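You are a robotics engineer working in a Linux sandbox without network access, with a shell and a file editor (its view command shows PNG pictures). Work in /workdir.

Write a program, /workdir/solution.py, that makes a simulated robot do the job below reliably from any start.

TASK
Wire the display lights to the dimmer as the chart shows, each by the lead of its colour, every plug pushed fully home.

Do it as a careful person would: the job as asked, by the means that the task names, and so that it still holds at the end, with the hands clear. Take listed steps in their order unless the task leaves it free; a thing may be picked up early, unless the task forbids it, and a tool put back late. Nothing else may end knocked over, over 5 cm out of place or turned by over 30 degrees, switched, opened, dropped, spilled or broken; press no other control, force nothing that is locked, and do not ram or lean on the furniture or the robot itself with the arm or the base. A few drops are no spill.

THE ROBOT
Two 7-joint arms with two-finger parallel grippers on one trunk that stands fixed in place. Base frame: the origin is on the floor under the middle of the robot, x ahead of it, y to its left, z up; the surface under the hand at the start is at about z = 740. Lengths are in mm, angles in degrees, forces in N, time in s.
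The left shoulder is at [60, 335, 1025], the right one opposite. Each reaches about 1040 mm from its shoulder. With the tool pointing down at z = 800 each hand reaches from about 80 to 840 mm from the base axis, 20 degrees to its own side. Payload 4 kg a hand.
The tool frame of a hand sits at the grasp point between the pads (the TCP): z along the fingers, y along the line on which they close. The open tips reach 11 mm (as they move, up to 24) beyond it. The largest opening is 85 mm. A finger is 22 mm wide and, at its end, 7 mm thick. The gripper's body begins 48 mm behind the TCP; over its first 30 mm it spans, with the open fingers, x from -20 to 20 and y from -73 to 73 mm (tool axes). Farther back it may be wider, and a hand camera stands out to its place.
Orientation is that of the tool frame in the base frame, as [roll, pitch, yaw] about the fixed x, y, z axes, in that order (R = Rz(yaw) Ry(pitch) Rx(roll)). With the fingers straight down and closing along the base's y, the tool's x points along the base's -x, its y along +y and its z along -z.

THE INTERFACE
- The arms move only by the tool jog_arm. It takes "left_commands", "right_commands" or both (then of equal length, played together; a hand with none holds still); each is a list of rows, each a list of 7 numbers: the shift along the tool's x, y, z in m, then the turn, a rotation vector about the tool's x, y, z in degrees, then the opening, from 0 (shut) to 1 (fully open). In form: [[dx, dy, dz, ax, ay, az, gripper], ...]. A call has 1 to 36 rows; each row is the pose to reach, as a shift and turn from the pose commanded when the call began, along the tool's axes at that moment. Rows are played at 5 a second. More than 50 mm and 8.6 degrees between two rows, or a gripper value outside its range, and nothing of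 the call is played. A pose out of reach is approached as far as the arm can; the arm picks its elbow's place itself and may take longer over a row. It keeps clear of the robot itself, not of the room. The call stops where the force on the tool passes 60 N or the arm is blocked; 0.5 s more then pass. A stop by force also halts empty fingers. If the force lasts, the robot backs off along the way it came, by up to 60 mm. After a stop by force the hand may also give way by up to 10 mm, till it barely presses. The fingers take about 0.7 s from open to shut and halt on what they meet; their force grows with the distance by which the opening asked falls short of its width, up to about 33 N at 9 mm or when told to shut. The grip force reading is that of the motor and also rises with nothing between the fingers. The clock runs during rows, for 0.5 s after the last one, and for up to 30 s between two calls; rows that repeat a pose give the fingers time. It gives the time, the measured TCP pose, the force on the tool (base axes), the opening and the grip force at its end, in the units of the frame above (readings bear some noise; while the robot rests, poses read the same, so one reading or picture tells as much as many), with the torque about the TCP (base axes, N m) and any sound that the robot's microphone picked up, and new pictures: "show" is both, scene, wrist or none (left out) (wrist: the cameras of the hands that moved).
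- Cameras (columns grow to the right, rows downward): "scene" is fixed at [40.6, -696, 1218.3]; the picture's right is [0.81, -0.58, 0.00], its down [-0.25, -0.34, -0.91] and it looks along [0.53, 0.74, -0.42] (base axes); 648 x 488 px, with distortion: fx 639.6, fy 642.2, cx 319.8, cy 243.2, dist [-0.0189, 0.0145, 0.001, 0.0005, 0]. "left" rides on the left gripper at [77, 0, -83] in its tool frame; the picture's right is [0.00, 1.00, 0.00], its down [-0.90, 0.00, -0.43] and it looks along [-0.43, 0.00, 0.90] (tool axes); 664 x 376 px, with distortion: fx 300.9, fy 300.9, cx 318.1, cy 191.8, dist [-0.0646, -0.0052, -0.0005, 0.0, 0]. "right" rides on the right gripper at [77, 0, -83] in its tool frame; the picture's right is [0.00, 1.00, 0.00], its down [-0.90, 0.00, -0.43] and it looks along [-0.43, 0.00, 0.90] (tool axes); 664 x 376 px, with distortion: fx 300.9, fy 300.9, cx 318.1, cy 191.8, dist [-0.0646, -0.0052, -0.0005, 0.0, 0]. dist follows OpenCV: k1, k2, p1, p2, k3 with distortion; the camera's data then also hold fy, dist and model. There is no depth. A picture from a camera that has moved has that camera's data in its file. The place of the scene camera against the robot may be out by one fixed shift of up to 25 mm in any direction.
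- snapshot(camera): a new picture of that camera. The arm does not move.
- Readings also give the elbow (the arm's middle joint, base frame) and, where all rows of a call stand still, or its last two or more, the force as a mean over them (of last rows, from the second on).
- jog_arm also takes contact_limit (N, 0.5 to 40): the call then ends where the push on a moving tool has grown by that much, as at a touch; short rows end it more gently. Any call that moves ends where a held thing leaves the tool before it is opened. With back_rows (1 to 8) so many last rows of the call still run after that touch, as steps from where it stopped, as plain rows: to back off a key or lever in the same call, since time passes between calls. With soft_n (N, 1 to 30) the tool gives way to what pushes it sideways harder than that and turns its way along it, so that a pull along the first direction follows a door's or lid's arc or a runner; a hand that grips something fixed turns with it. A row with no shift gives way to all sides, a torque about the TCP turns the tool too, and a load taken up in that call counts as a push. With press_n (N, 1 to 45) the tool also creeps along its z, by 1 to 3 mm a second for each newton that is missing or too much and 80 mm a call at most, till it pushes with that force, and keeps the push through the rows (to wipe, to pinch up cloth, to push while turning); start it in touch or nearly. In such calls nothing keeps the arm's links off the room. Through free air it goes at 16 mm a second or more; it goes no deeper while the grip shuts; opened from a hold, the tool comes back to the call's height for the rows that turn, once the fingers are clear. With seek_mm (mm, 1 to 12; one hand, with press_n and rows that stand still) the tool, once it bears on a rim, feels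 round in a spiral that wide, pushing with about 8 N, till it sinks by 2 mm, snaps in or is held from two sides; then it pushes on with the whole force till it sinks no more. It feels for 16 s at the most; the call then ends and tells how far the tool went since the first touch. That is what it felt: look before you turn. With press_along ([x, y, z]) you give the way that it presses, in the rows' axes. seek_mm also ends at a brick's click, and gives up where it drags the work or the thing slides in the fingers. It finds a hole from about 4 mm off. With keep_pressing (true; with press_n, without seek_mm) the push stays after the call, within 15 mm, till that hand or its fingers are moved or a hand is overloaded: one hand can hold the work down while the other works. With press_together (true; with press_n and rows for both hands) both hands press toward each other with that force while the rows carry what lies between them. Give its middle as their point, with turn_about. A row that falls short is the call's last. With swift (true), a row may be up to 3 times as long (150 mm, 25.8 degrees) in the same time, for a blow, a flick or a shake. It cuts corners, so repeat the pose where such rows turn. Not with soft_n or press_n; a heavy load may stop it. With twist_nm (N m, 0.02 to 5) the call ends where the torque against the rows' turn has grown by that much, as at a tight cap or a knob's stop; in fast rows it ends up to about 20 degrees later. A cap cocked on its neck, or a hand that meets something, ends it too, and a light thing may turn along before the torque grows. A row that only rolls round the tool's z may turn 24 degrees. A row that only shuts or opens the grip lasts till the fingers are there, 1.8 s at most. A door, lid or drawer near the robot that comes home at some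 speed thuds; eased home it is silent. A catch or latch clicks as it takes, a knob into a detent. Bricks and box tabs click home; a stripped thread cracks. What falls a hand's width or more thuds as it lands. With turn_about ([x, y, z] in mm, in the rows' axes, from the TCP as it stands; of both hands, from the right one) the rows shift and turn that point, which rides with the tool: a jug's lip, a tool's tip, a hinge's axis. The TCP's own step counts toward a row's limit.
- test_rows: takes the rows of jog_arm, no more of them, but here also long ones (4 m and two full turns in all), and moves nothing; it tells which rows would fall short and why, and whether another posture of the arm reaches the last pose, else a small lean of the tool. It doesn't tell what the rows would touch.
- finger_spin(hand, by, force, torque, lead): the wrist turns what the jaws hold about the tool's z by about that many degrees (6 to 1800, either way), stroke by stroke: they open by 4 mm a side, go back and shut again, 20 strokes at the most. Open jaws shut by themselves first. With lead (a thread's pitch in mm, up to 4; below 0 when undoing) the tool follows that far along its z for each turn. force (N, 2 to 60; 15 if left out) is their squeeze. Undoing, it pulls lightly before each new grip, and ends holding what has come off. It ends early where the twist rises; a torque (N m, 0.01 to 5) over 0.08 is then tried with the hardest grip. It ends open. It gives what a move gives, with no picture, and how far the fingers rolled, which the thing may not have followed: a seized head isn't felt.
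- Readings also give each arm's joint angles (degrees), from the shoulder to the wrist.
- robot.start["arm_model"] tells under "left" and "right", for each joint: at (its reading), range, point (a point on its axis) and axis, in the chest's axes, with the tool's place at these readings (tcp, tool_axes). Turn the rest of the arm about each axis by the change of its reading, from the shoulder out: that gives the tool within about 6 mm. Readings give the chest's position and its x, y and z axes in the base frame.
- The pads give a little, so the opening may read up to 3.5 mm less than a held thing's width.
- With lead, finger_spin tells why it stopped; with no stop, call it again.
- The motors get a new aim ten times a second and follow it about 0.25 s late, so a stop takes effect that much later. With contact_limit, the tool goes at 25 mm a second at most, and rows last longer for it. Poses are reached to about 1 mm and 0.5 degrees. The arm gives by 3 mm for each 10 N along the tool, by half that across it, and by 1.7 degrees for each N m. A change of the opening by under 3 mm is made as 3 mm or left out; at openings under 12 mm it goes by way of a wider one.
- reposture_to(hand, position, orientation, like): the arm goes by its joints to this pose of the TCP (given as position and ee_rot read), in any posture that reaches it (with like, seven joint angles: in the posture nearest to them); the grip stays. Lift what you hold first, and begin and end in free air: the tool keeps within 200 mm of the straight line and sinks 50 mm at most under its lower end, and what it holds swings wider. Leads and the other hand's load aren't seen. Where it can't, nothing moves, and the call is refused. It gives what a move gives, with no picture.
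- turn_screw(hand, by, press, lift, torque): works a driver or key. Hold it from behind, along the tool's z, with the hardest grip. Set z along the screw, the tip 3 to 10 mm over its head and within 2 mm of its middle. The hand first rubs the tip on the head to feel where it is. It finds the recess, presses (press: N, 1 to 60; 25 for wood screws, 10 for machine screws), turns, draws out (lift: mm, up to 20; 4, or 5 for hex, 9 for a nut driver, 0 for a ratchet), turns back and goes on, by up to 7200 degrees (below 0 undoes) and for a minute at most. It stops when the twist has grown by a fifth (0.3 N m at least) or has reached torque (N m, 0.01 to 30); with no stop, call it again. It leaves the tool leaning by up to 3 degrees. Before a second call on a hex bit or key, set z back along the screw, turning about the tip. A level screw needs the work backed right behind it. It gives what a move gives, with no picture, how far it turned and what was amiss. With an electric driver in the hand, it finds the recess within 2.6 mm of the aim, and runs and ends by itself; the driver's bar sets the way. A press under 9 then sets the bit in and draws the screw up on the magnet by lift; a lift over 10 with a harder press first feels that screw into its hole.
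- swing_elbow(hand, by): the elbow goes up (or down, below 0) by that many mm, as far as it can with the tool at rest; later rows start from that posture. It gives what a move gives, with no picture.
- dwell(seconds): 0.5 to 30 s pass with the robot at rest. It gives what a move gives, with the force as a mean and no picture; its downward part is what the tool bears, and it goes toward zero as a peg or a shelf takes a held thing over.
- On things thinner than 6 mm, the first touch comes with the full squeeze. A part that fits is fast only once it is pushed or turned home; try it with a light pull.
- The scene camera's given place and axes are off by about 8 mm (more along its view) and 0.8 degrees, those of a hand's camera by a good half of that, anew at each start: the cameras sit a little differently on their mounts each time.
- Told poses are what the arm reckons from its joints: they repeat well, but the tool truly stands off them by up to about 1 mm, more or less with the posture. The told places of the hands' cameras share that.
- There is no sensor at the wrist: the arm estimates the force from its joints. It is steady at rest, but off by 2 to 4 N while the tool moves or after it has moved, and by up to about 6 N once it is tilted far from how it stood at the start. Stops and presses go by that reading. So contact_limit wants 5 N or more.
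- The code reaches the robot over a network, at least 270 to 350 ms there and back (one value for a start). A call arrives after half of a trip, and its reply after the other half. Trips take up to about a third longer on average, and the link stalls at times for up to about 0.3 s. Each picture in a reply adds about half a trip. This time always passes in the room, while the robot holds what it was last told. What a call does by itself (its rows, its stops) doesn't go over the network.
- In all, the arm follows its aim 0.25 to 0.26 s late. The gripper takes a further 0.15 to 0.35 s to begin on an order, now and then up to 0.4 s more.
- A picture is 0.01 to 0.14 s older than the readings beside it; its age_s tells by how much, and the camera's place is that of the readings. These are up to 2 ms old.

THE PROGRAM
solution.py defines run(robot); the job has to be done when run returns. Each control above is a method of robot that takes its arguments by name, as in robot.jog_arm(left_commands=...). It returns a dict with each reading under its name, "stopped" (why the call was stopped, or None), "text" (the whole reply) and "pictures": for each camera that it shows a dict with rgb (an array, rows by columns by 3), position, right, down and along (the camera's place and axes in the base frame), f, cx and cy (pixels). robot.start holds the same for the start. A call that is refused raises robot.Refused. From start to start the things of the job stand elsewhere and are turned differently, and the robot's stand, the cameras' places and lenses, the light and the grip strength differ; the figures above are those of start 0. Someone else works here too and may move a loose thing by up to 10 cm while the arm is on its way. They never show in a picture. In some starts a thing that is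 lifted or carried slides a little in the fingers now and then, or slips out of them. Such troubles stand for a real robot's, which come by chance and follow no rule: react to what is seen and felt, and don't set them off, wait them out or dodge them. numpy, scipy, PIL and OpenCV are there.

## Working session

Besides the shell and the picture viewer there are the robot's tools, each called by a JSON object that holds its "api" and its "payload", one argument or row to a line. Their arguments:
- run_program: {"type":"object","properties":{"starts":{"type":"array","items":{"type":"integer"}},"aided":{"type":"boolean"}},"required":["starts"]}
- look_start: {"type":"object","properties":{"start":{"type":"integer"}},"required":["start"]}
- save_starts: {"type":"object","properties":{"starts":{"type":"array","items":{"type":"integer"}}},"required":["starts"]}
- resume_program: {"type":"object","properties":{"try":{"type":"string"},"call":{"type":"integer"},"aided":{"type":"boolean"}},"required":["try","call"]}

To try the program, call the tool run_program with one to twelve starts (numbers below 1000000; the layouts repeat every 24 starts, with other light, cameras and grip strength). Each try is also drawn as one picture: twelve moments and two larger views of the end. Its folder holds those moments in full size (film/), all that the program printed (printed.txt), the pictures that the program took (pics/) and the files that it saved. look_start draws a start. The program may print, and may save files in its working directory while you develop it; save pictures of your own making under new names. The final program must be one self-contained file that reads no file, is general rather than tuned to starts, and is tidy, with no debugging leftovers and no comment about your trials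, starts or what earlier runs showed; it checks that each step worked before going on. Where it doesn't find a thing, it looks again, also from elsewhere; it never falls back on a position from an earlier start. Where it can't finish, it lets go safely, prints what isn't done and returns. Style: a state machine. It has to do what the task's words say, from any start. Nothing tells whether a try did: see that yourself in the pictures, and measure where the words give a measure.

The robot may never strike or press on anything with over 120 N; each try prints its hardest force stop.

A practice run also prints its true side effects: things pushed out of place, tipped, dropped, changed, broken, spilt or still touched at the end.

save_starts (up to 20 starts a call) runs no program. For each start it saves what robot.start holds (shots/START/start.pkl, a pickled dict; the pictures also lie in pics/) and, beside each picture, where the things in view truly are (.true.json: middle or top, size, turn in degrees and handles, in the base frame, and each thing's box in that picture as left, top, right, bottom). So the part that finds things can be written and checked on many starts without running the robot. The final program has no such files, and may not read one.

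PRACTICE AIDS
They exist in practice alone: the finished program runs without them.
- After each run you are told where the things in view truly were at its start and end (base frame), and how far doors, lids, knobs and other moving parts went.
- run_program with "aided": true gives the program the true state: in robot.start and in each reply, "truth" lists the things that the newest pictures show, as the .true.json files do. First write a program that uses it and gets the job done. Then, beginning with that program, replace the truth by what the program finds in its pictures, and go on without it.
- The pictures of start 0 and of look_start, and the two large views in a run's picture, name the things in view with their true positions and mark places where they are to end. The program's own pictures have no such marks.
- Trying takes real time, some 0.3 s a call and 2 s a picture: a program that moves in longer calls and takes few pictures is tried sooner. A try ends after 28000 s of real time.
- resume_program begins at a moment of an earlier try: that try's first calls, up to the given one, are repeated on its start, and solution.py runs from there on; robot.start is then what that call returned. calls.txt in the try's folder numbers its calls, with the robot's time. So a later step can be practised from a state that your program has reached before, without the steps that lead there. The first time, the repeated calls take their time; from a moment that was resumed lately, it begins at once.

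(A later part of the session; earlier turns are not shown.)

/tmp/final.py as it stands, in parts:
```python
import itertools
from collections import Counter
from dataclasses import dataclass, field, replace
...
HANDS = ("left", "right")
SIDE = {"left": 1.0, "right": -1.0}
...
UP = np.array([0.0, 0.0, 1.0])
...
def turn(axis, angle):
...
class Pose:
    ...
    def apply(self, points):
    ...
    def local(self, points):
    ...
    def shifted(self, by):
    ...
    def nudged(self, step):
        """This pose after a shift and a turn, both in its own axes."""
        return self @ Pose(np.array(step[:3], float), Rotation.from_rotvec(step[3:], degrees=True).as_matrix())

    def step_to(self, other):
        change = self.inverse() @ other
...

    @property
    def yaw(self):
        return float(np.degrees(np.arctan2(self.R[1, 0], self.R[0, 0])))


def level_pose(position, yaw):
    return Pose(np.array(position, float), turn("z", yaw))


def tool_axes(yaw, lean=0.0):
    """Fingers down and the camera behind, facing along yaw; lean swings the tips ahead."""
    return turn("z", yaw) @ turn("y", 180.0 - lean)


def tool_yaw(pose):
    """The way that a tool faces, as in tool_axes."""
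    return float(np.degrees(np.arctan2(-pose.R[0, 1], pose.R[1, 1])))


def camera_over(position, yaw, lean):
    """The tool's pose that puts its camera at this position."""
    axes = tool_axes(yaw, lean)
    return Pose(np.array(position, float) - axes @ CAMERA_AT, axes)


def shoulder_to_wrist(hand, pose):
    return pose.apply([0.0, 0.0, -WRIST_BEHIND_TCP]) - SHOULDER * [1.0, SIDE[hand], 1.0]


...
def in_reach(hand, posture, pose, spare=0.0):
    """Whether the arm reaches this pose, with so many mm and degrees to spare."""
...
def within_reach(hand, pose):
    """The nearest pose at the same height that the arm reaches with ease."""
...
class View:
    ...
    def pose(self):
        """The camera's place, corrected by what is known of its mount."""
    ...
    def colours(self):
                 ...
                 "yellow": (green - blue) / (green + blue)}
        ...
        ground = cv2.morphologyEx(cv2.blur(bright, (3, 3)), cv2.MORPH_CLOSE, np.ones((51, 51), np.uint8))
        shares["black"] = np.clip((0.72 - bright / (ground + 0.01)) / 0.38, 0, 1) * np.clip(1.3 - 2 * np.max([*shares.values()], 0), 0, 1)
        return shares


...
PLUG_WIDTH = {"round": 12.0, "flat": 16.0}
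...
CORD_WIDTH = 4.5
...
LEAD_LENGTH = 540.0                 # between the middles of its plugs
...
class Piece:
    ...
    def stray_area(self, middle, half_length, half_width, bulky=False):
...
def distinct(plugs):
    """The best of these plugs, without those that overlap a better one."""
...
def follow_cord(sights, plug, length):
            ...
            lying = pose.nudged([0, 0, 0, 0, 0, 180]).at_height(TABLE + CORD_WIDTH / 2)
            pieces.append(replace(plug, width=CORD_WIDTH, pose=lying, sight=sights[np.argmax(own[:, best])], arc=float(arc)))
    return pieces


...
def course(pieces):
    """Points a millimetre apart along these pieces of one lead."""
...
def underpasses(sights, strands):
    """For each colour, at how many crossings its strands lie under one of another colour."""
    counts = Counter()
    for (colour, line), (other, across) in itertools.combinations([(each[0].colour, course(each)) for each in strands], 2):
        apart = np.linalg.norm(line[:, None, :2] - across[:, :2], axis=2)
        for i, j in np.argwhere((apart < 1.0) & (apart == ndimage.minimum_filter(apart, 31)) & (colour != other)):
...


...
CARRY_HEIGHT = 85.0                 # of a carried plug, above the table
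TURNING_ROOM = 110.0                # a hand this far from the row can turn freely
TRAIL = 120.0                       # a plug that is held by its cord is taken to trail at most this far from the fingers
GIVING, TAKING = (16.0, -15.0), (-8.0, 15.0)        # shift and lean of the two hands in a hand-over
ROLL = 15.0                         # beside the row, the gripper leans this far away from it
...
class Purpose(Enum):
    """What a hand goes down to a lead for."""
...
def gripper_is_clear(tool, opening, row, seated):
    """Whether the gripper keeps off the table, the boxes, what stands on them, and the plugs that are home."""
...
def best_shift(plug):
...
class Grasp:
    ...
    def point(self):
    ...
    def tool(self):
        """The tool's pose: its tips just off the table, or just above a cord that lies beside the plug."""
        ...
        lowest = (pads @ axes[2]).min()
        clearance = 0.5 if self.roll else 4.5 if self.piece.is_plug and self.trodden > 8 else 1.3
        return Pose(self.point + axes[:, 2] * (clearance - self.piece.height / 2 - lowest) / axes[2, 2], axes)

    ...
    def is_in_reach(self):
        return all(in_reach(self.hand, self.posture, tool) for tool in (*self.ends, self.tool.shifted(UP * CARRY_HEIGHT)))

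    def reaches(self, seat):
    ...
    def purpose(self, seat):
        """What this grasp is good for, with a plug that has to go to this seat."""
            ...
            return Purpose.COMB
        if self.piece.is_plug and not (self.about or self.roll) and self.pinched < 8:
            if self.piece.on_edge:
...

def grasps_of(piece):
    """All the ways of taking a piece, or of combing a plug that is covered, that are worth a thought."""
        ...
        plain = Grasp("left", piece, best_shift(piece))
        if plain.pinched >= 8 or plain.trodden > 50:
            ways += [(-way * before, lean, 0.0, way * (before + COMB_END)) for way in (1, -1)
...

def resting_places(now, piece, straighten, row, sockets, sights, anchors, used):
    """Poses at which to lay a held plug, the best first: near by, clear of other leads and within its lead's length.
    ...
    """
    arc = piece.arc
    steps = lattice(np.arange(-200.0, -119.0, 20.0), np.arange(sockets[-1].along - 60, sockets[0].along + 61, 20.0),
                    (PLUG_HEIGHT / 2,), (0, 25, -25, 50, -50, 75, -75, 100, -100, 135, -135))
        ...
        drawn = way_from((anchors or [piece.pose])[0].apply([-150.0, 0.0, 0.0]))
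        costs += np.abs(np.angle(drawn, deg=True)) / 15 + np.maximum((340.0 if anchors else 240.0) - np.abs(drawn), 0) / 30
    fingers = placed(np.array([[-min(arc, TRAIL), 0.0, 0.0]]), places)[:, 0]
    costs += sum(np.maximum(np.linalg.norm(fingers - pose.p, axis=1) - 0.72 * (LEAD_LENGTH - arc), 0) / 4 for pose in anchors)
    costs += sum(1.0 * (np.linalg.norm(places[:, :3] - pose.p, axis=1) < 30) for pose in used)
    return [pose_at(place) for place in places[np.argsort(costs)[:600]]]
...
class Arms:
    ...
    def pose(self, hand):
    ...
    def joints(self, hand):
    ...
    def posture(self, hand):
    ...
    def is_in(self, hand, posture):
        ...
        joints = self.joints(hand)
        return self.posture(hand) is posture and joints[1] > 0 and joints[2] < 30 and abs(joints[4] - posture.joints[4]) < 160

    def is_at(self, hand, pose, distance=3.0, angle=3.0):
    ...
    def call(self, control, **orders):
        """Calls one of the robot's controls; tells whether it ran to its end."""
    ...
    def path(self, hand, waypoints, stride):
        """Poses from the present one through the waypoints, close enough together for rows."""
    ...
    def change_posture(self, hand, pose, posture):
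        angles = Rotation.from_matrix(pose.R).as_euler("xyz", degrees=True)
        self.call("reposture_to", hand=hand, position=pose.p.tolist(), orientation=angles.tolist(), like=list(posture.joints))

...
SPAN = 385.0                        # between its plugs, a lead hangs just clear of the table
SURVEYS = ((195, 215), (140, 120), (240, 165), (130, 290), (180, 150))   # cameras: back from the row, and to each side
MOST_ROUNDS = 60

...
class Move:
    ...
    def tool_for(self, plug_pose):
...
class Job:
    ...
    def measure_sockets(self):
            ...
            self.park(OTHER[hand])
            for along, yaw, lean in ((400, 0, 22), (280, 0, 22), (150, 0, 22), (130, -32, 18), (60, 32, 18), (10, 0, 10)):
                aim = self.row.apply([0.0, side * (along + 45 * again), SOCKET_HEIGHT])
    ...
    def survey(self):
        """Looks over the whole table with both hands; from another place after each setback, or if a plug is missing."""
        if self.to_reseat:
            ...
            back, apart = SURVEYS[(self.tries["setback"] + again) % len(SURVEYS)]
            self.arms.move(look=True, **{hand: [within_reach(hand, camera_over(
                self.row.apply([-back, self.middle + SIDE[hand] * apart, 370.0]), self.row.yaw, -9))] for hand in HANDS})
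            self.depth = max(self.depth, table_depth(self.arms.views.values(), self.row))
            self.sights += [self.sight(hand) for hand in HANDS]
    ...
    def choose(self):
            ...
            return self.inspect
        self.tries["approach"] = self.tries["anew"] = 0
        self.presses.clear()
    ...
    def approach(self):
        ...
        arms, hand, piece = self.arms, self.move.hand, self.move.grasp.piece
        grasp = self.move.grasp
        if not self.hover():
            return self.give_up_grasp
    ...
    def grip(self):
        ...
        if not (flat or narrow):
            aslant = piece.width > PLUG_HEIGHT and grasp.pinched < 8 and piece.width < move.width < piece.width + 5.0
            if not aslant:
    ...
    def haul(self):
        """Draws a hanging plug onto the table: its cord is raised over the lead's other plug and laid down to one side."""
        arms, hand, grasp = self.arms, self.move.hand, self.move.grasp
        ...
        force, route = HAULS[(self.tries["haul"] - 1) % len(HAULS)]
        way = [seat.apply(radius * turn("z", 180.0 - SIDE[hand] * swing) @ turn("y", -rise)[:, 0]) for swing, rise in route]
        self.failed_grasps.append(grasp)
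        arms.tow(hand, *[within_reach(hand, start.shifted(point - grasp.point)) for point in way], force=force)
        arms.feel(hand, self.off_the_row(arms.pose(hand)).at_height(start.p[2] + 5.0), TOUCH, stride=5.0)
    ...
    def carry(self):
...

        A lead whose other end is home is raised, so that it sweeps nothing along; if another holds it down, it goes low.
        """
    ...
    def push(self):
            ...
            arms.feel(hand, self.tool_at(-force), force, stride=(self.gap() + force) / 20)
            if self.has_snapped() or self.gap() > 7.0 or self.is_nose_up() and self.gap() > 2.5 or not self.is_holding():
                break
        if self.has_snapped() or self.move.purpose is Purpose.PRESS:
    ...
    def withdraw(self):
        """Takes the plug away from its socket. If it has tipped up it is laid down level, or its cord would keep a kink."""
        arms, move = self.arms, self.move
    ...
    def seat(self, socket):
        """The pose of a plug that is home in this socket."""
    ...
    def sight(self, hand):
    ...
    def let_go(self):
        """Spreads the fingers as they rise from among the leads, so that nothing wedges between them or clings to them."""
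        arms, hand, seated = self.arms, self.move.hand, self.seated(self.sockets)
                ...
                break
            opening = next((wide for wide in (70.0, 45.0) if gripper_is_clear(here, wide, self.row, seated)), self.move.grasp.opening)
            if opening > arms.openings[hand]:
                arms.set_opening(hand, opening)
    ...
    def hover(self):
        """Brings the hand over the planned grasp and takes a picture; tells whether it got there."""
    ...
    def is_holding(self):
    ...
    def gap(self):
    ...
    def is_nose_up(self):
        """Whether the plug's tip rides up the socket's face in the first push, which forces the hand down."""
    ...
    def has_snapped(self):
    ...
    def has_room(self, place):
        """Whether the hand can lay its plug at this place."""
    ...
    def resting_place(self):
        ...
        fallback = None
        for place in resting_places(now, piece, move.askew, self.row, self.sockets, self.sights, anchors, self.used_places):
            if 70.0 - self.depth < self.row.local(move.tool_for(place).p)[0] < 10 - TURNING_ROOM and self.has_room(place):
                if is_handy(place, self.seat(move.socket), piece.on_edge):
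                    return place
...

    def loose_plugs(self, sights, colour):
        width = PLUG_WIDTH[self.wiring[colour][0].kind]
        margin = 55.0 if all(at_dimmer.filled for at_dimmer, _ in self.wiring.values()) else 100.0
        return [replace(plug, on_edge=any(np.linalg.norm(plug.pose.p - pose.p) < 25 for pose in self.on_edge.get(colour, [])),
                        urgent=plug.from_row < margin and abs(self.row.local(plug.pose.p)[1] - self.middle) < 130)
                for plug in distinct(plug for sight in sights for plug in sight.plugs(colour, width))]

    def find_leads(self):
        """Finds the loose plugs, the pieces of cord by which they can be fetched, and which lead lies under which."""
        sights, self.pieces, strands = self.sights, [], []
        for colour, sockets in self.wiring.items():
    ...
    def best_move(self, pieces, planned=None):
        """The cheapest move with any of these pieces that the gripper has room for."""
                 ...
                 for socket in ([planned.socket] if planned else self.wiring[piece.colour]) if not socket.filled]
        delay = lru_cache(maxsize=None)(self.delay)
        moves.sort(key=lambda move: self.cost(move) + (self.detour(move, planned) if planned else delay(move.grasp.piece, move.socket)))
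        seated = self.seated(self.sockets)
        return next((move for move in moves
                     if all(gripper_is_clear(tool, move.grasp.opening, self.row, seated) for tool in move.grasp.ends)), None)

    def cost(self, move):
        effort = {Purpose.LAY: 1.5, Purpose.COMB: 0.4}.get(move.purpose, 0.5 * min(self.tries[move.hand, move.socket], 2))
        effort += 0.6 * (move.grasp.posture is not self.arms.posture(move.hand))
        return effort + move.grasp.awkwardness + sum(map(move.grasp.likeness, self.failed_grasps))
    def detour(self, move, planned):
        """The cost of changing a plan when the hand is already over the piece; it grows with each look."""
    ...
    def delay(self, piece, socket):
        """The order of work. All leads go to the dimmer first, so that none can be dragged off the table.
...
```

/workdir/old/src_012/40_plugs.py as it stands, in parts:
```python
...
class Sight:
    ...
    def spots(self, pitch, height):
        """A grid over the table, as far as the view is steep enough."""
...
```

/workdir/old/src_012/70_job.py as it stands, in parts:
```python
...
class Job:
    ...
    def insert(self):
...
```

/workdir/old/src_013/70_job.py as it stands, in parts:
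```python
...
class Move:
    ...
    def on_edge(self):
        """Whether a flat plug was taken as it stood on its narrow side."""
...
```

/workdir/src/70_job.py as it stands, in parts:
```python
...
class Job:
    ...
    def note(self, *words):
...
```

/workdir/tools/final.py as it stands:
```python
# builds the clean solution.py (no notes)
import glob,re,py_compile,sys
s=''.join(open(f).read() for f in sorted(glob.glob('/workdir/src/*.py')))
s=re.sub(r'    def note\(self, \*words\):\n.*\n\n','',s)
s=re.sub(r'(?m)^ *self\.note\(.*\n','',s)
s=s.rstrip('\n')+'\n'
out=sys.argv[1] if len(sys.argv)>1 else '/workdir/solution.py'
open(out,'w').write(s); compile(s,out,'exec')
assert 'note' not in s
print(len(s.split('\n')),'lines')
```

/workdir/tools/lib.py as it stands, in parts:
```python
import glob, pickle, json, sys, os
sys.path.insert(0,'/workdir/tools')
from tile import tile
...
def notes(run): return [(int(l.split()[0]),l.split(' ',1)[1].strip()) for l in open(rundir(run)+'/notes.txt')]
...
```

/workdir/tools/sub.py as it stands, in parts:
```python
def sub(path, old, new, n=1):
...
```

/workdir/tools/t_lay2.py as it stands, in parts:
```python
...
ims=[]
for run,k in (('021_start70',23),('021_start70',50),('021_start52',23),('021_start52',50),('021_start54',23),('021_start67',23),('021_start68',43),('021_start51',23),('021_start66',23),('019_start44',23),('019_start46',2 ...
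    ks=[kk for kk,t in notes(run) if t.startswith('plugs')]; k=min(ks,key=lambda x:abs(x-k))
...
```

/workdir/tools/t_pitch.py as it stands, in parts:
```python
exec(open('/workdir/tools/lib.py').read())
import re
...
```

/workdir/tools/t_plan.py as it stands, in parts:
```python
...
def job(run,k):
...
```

```bash
cd /workdir && python - <<'EOF'
exec(open('tools/sub.py').read())
V='src/20_pictures.py'; P='src/50_planning.py'; J='src/70_job.py'; G='src/40_plugs.py'; A='src/60_arms.py'
sub(V,'''        shares["black"] = np.clip((0.72 - bright / (ground + 0.01)) / 0.38, 0, 1) * np.clip(1.3 - 2 * np.max([*shares.values()], 0), 0, 1)
''','''        untinted = np.clip(1.3 - 2 * np.max([*shares.values()], 0), 0, 1)
        shares["black"] = np.clip((0.72 - bright / (ground + 0.01)) / 0.38, 0, 1) * untinted
''')
sub(G,'''            pieces.append(replace(plug, width=CORD_WIDTH, pose=lying, sight=sights[np.argmax(own[:, best])], arc=float(arc)))
''','''            clearest = sights[np.argmax(own[:, best])]
            pieces.append(replace(plug, width=CORD_WIDTH, pose=lying, sight=clearest, arc=float(arc)))
''')
sub(G,'''    counts = Counter()
    for (colour, line), (other, across) in itertools.combinations([(each[0].colour, course(each)) for each in strands], 2):
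''','''    counts, courses = Counter(), [(strand[0].colour, course(strand)) for strand in strands]
    for (colour, line), (other, across) in itertools.combinations(courses, 2):
''')
sub(P,"# a plug that is held by its cord is taken to trail at most this far from the fingers","# a plug that is held by its cord trails at most this far from the fingers")
sub(P,'''GIVING, TAKING = (16.0''','''PINCH = 8                           # an area of stray cord, in square mm, that spoils a grip
GIVING, TAKING = (16.0''')
sub(P,"self.piece.is_plug and self.trodden > 8 else","self.piece.is_plug and self.trodden > PINCH else")
sub(P,"and self.pinched < 8:","and self.pinched < PINCH:")
sub(P,"plain.pinched >= 8 or","plain.pinched >= PINCH or")
sub(J,"grasp.pinched < 8 and piece.width < move.width < piece.width + 5.0","grasp.pinched < PINCH and 0.0 < move.width - piece.width < 5.0")
sub(P,'''        return all(in_reach(self.hand, self.posture, tool) for tool in (*self.ends, self.tool.shifted(UP * CARRY_HEIGHT)))
''','''        lifted = self.tool.shifted(UP * CARRY_HEIGHT)
        return all(in_reach(self.hand, self.posture, tool) for tool in (*self.ends, lifted))
''')
s=open(P).read(); a=s.index("    @property\n    def awkwardness"); b=s.index("def grasps_of")
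open(P,'w').write(s[:a]+'''    @property
    def awkwardness(self):
        """The cost of this grasp: for a poor hold, a slanted hand, other leads in the way and a doubtful sighting."""
        piece = self.piece
        if self.stroke:
            swept_on = piece.stray_area(-24.0 * np.sign(self.stroke), 7, piece.width / 2)
            hold = abs(self.stroke) / 200 + 0.25 * (self.stroke < 0) + self.trodden / 40 + min(swept_on / 15, 2.0)
        else:
            hold = abs(self.shift - best_shift(piece)) / 25 if piece.is_plug else 0.5 + piece.arc / 70
        slant = (abs(self.lean) + abs(self.roll)) / 30 + self.about / 300
        bulk = piece.stray_area(self.shift + self.stroke / 2, 11 + abs(self.stroke) / 2, self.opening / 2 + 7, True)
        crowding = self.pinched / PINCH + self.trodden / 100 + 4.0 * (self.trodden > 125 or bulk > 10)
        across = piece.hangs and SIDE[self.hand] * self.point[1] < 0
        return hold + slant + crowding + 4.0 * max(0.8 - piece.score, 0.0) + 0.4 * across

    def likeness(self, other):
        """How much this grasp should be shunned because the other one has led to nothing."""
        if other.piece.colour != self.piece.colour or bool(other.stroke) != bool(self.stroke):
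            return 0.0
        if self.stroke:
            same_plug = np.linalg.norm(other.piece.pose.p - self.piece.pose.p) < 30
            return 0.6 + 1.4 * (same_plug and other.stroke * self.stroke > 0)
        distance = np.linalg.norm(other.point - self.point)
        same_way = other.hand == self.hand and other.about == self.about
        return (distance < 26) * (0.8 + 1.0 * (distance < 8) + 0.6 * same_way)


'''+s[b:])
sub(P,'''        costs += np.abs(np.angle(drawn, deg=True)) / 15 + np.maximum((340.0 if anchors else 240.0) - np.abs(drawn), 0) / 30
''','''        slack = np.maximum((340.0 if anchors else 240.0) - np.abs(drawn), 0)
        costs += np.abs(np.angle(drawn, deg=True)) / 15 + slack / 30
''')
sub(P,'''    costs += sum(np.maximum(np.linalg.norm(fingers - pose.p, axis=1) - 0.72 * (LEAD_LENGTH - arc), 0) / 4 for pose in anchors)
''','''    tether = 0.72 * (LEAD_LENGTH - arc)
    costs += sum(np.maximum(np.linalg.norm(fingers - pose.p, axis=1) - tether, 0) / 4 for pose in anchors)
''')
sub(A,'''        return self.posture(hand) is posture and joints[1] > 0 and joints[2] < 30 and abs(joints[4] - posture.joints[4]) < 160
''','''        unwound = joints[1] > 0 and joints[2] < 30 and abs(joints[4] - posture.joints[4]) < 160
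        return self.posture(hand) is posture and unwound
''')
sub(A,'''.as_euler("xyz", degrees=True)
        self.call("reposture_to", hand=hand, position=pose.p.tolist(), orientation=angles.tolist(), like''','''.as_euler("xyz", degrees=True).tolist()
        self.call("reposture_to", hand=hand, position=pose.p.tolist(), orientation=angles, like''')
sub(J,'''SURVEYS = ((195''','''SOCKET_VIEWS = ((400, 0, 22), (280, 0, 22), (150, 0, 22), (130, -32, 18), (60, 32, 18), (10, 0, 10))  # aside, yaw, lean
SURVEYS = ((195''')
sub(J,"in ((400, 0, 22), (280, 0, 22), (150, 0, 22), (130, -32, 18), (60, 32, 18), (10, 0, 10)):","in SOCKET_VIEWS:")
sub(J,"MOST_ROUNDS = 60","MOST_ROUNDS = 48")
sub(J,'''"""Looks over the whole table with both hands; from another place after each setback, or if a plug is missing."""''','''"""Looks over the table with both hands; from another place after each setback, or if a plug is missing."""''')
sub(J,'''            self.arms.move(look=True, **{hand: [within_reach(hand, camera_over(
                self.row.apply([-back, self.middle + SIDE[hand] * apart, 370.0]), self.row.yaw, -9))] for hand in HANDS})
''','''            spots = {hand: self.row.apply([-back, self.middle + SIDE[hand] * apart, 370.0]) for hand in HANDS}
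            self.arms.move(look=True, **{hand: [within_reach(hand, camera_over(spot, self.row.yaw, -9))]
                                         for hand, spot in spots.items()})
''')
sub(J,'''"""Draws a hanging plug onto the table: its cord is raised over the lead's other plug and laid down to one side."""''','''"""Draws a hanging plug onto the table: its cord is raised over the lead's other plug and laid to one side."""''')
sub(J,'''        way = [seat.apply(radius * turn("z", 180.0 - SIDE[hand] * swing) @ turn("y", -rise)[:, 0]) for swing, rise in route]
''','''        way = [seat.apply(radius * turn("z", 180.0 - SIDE[hand] * swing) @ turn("y", -rise)[:, 0])
               for swing, rise in route]
''')
sub(J,"A lead whose other end is home is raised, so that it sweeps nothing along; if another holds it down, it goes low.","A lead whose other end is home is raised, so that it sweeps nothing along, unless another one holds it down.")
sub(J,'''            if self.has_snapped() or self.gap() > 7.0 or self.is_nose_up() and self.gap() > 2.5 or not self.is_holding():
''','''            entered = self.gap() <= (2.5 if self.is_nose_up() else 7.0)
            if self.has_snapped() or not (entered and self.is_holding()):
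''')
sub(J,'''"""Takes the plug away from its socket. If it has tipped up it is laid down level, or its cord would keep a kink."""''','''"""Takes the plug away from its socket. One that has tipped up is to be laid level, lest its cord kink."""''')
sub(J,'''"""Spreads the fingers as they rise from among the leads, so that nothing wedges between them or clings to them."""''','''"""Spreads the fingers as they rise from among the leads, so that nothing wedges between them."""''')
sub(J,'''            opening = next((wide for wide in (70.0, 45.0) if gripper_is_clear(here, wide, self.row, seated)), self.move.grasp.opening)
''','''            roomy = [wide for wide in (70.0, 45.0) if gripper_is_clear(here, wide, self.row, seated)]
            opening = max(roomy, default=self.move.grasp.opening)
''')
sub(J,'''        for place in resting_places(now, piece, move.askew, self.row, self.sockets, self.sights, anchors, self.used_places):
            if 70.0 - self.depth < self.row.local(move.tool_for(place).p)[0] < 10 - TURNING_ROOM and self.has_room(place):
''','''        for place in resting_places(now, piece, move.askew, self.sockets, self.sights, anchors, self.used_places):
            from_row = -self.row.local(move.tool_for(place).p)[0]
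            if TURNING_ROOM - 10.0 < from_row < self.depth - 70.0 and self.has_room(place):
''')
sub(P,"def resting_places(now, piece, straighten, row, sockets,","def resting_places(now, piece, straighten, sockets,")
sub(P,"    arc = piece.arc\n    steps","    arc, row = piece.arc, piece.sight.row\n    steps")
s=open(J).read(); a=s.index("    def loose_plugs("); b=s.index("    def find_leads(")
open(J,'w').write(s[:a]+'''    def loose_plugs(self, sights, colour):
        width = PLUG_WIDTH[self.wiring[colour][0].kind]
        margin = 55.0 if all(at_dimmer.filled for at_dimmer, _ in self.wiring.values()) else 100.0
        plugs = distinct(plug for sight in sights for plug in sight.plugs(colour, width))
        for plug in plugs:
            plug.on_edge = any(np.linalg.norm(plug.pose.p - pose.p) < 25 for pose in self.on_edge.get(colour, []))
            plug.urgent = plug.from_row < margin and abs(self.row.local(plug.pose.p)[1] - self.middle) < 130
        return plugs

'''+s[b:])
sub(J,'''        delay = lru_cache(maxsize=None)(self.delay)
        moves.sort(key=lambda move: self.cost(move) + (self.detour(move, planned) if planned else delay(move.grasp.piece, move.socket)))
        seated = self.seated(self.sockets)
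        return next((move for move in moves
                     if all(gripper_is_clear(tool, move.grasp.opening, self.row, seated) for tool in move.grasp.ends)), None)
''','''        delay, seated = lru_cache(maxsize=None)(self.delay), self.seated(self.sockets)
        moves.sort(key=lambda move: self.cost(move) + (self.detour(move, planned) if planned
                                                       else delay(move.grasp.piece, move.socket)))
        for move in moves:
            if all(gripper_is_clear(tool, move.grasp.opening, self.row, seated) for tool in move.grasp.ends):
                return move
        return None
''')
sub(J,'''        effort = {Purpose.LAY: 1.5, Purpose.COMB: 0.4}.get(move.purpose, 0.5 * min(self.tries[move.hand, move.socket], 2))
''','''        failures = min(self.tries[move.hand, move.socket], 2)
        effort = {Purpose.LAY: 1.5, Purpose.COMB: 0.4}.get(move.purpose, 0.5 * failures)
''')
sub(J,'''        grasp = self.move.grasp
        self.note("move", hand, piece.colour, piece.pose.p[:2].round(), round(piece.pose.yaw), "arc", piece.arc, "shift", grasp.shift,''','''        self.note("move", hand, piece.colour, piece.pose.p[:2].round(), round(piece.pose.yaw), "arc", piece.arc, "shift", (grasp := self.move.grasp).shift,''')
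sub('src/10_geometry.py','import itertools\n','''"""Wires the display lights to the dimmer as the chart shows.

The hand cameras measure the sockets, read the chart and find the leads. Then one plug after the other is taken,
pushed home until it snaps, and looked at again at the end. The state machine is the class Job.
"""

import itertools
''')
EOF
python tools/final.py /tmp/final.py; awk 'length>120{print NR": "length": "$0}' /tmp/final.py
cat > tools/t_same.py <<'EOF'
import sys; sys.path.insert(0,'/workdir/tools')
import re,glob
src=sys.argv[1]
lib=open('/workdir/tools/lib.py').read().replace('/workdir/src/',src+'/')
import types; m=types.ModuleType('lib'); exec(lib,m.__dict__); sys.modules['lib']=m
from t_plan import *
for run in ('021_start70','021_start50','019_start44','021_start63'):
    for k in [kk for kk,t in notes(run) if t.startswith('plugs')][::3]:
        j=job(run,k); mv=j.best_move(j.pieces)
        if mv is None: print(None); continue
        g=mv.grasp; j.move=mv; j.arms.robot.grip=g.piece.width; j.hover(); st=j.descend; seq=[]
        while st.__name__ not in('survey','approach','inspect'): seq.append(st.__name__); st=st()
        print(run,k,g.hand,g.piece.colour,g.point.round(1),mv.purpose.name,'%.3f'%j.cost(mv),len(seq),j.arms.pose(g.hand).p.round(1),j.arms.robot.rows)
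EOF
python tools/t_same.py /workdir/old/src_024 > /tmp/a.txt 2>&1 & python tools/t_same.py /workdir/src > /tmp/b.txt 2>&1; wait; wc -l /tmp/a.txt; diff /tmp/a.txt /tmp/b.txt && echo same; tail -3 /tmp/b.txt
```

```text
1773 lines
7 /tmp/a.txt
same
    L=load(run); row,m,S=cal(run)
  File "<string>", line 19, in load
FileNotFoundError: [Errno 2] No such file or directory: '/workdir/runs/021_start70/log.pkl'
```

```bash
cd /workdir && ls runs/*/log.pkl | head -40 && cat tools/t_same.py && wc -l src/*.py
```

```text
runs/004_start0/log.pkl
runs/005_start0/log.pkl
runs/006_start0/log.pkl
runs/007_start0/log.pkl
runs/009_start15/log.pkl
runs/009_start18/log.pkl
runs/009_start20/log.pkl
runs/009_start21/log.pkl
runs/009_start3/log.pkl
runs/009_start8/log.pkl
runs/010_start13/log.pkl
runs/010_start3/log.pkl
runs/011_start20/log.pkl
runs/011_start3/log.pkl
runs/012_start8/log.pkl
runs/013_start0/log.pkl
runs/013_start10/log.pkl
runs/013_start11/log.pkl
runs/013_start2/log.pkl
runs/013_start21/log.pkl
runs/013_start3/log.pkl
runs/013_start4/log.pkl
runs/013_start5/log.pkl
runs/013_start6/log.pkl
runs/013_start7/log.pkl
runs/013_start9/log.pkl
runs/014_start3/log.pkl
runs/015_start0/log.pkl
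runs/015_start1/log.pkl
runs/015_start10/log.pkl
runs/015_start3/log.pkl
runs/015_start4/log.pkl
runs/015_start5/log.pkl
runs/015_start7/log.pkl
runs/015_start9/log.pkl
runs/016_start12/log.pkl
runs/016_start13/log.pkl
runs/016_start14/log.pkl
runs/016_start17/log.pkl
runs/016_start19/log.pkl
import sys; sys.path.insert(0,'/workdir/tools')
import re,glob
src=sys.argv[1]
lib=open('/workdir/tools/lib.py').read().replace('/workdir/src/',src+'/')
import types; m=types.ModuleType('lib'); exec(lib,m.__dict__); sys.modules['lib']=m
from t_plan import *
for run in ('021_start70','021_start50','019_start44','021_start63'):
    for k in [kk for kk,t in notes(run) if t.startswith('plugs')][::3]:
        j=job(run,k); mv=j.best_move(j.pieces)
        if mv is None: print(None); continue
        g=mv.grasp; j.move=mv; j.arms.robot.grip=g.piece.width; j.hover(); st=j.descend; seq=[]
        while st.__name__ not in('survey','approach','inspect'): seq.append(st.__name__); st=st()
        print(run,k,g.hand,g.piece.colour,g.point.round(1),mv.purpose.name,'%.3f'%j.cost(mv),len(seq),j.arms.pose(g.hand).p.round(1),j.arms.robot.rows)
  162 src/10_geometry.py
  114 src/20_pictures.py
  177 src/30_row.py
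   76 src/35_chart.py
  260 src/40_plugs.py
  237 src/50_planning.py
  115 src/60_arms.py
  655 src/70_job.py
 1796 total
```

```bash
cd /workdir && ls runs/*/log.pkl | tail -n +41 | tr '\n' ' '; df -h /workdir | tail -1; nproc
```

```text
runs/016_start22/log.pkl runs/016_start23/log.pkl runs/016_start3/log.pkl runs/016_start9/log.pkl runs/017_start0/log.pkl runs/017_start1/log.pkl runs/017_start10/log.pkl runs/017_start13/log.pkl runs/017_start15/log.pkl runs/017_start16/log.pkl runs/017_start18/log.pkl runs/017_start19/log.pkl runs/017_start2/log.pkl runs/017_start21/log.pkl runs/017_start3/log.pkl runs/017_start9/log.pkl runs/018_start0/log.pkl runs/018_start1/log.pkl runs/018_start15/log.pkl runs/018_start16/log.pkl runs/018_start18/log.pkl runs/018_start19/log.pkl runs/018_start21/log.pkl runs/018_start23/log.pkl runs/018_start3/log.pkl runs/018_start6/log.pkl runs/018_start8/log.pkl runs/018_start9/log.pkl runs/019_start28/log.pkl runs/019_start29/log.pkl runs/019_start30/log.pkl runs/019_start31/log.pkl runs/019_start34/log.pkl runs/019_start35/log.pkl runs/019_start36/log.pkl runs/019_start37/log.pkl runs/019_start38/log.pkl runs/019_start41/log.pkl runs/019_start46/log.pkl runs/020_start10/log.pkl runs/020_start12/log.pkl runs/020_start14/log.pkl runs/020_start2/log.pkl runs/020_start5/log.pkl runs/020_start7/log.pkl runs/021_start48/log.pkl runs/021_start51/log.pkl runs/021_start52/log.pkl runs/021_start54/log.pkl runs/021_start57/log.pkl runs/021_start63/log.pkl runs/021_start66/log.pkl runs/021_start67/log.pkl runs/021_start68/log.pkl runs/021_start69/log.pkl runs/022_start75/log.pkl runs/022_start76/log.pkl runs/022_start78/log.pkl runs/022_start87/log.pkl runs/022_start90/log.pkl runs/022_start91/log.pkl runs/022_start92/log.pkl runs/022_start94/log.pkl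 runs/023_start72/log.pkl runs/023_start73/log.pkl runs/023_start77/log.pkl runs/023_start79/log.pkl runs/023_start80/log.pkl runs/024_start81/log.pkl runs/024_start82/log.pkl runs/024_start83/log.pkl runs/024_start84/log.pkl runs/024_start85/log.pkl runs/024_start86/log.pkl runs/025_start1000/log.pkl runs/025_start1001/log.pkl runs/025_start1002/log.pkl runs/025_start1003/log.pkl runs/025_start1004/log.pkl runs/025_start1005/log.pkl runs/025_start1006/log.pkl runs/025_start1007/log.pkl runs/025_start1008/log.pkl runs/025_start1009/log.pkl runs/025_start1010/log.pkl runs/025_start1011/log.pkl /dev/vda        252G  4.1G   78G   6% /
2
```

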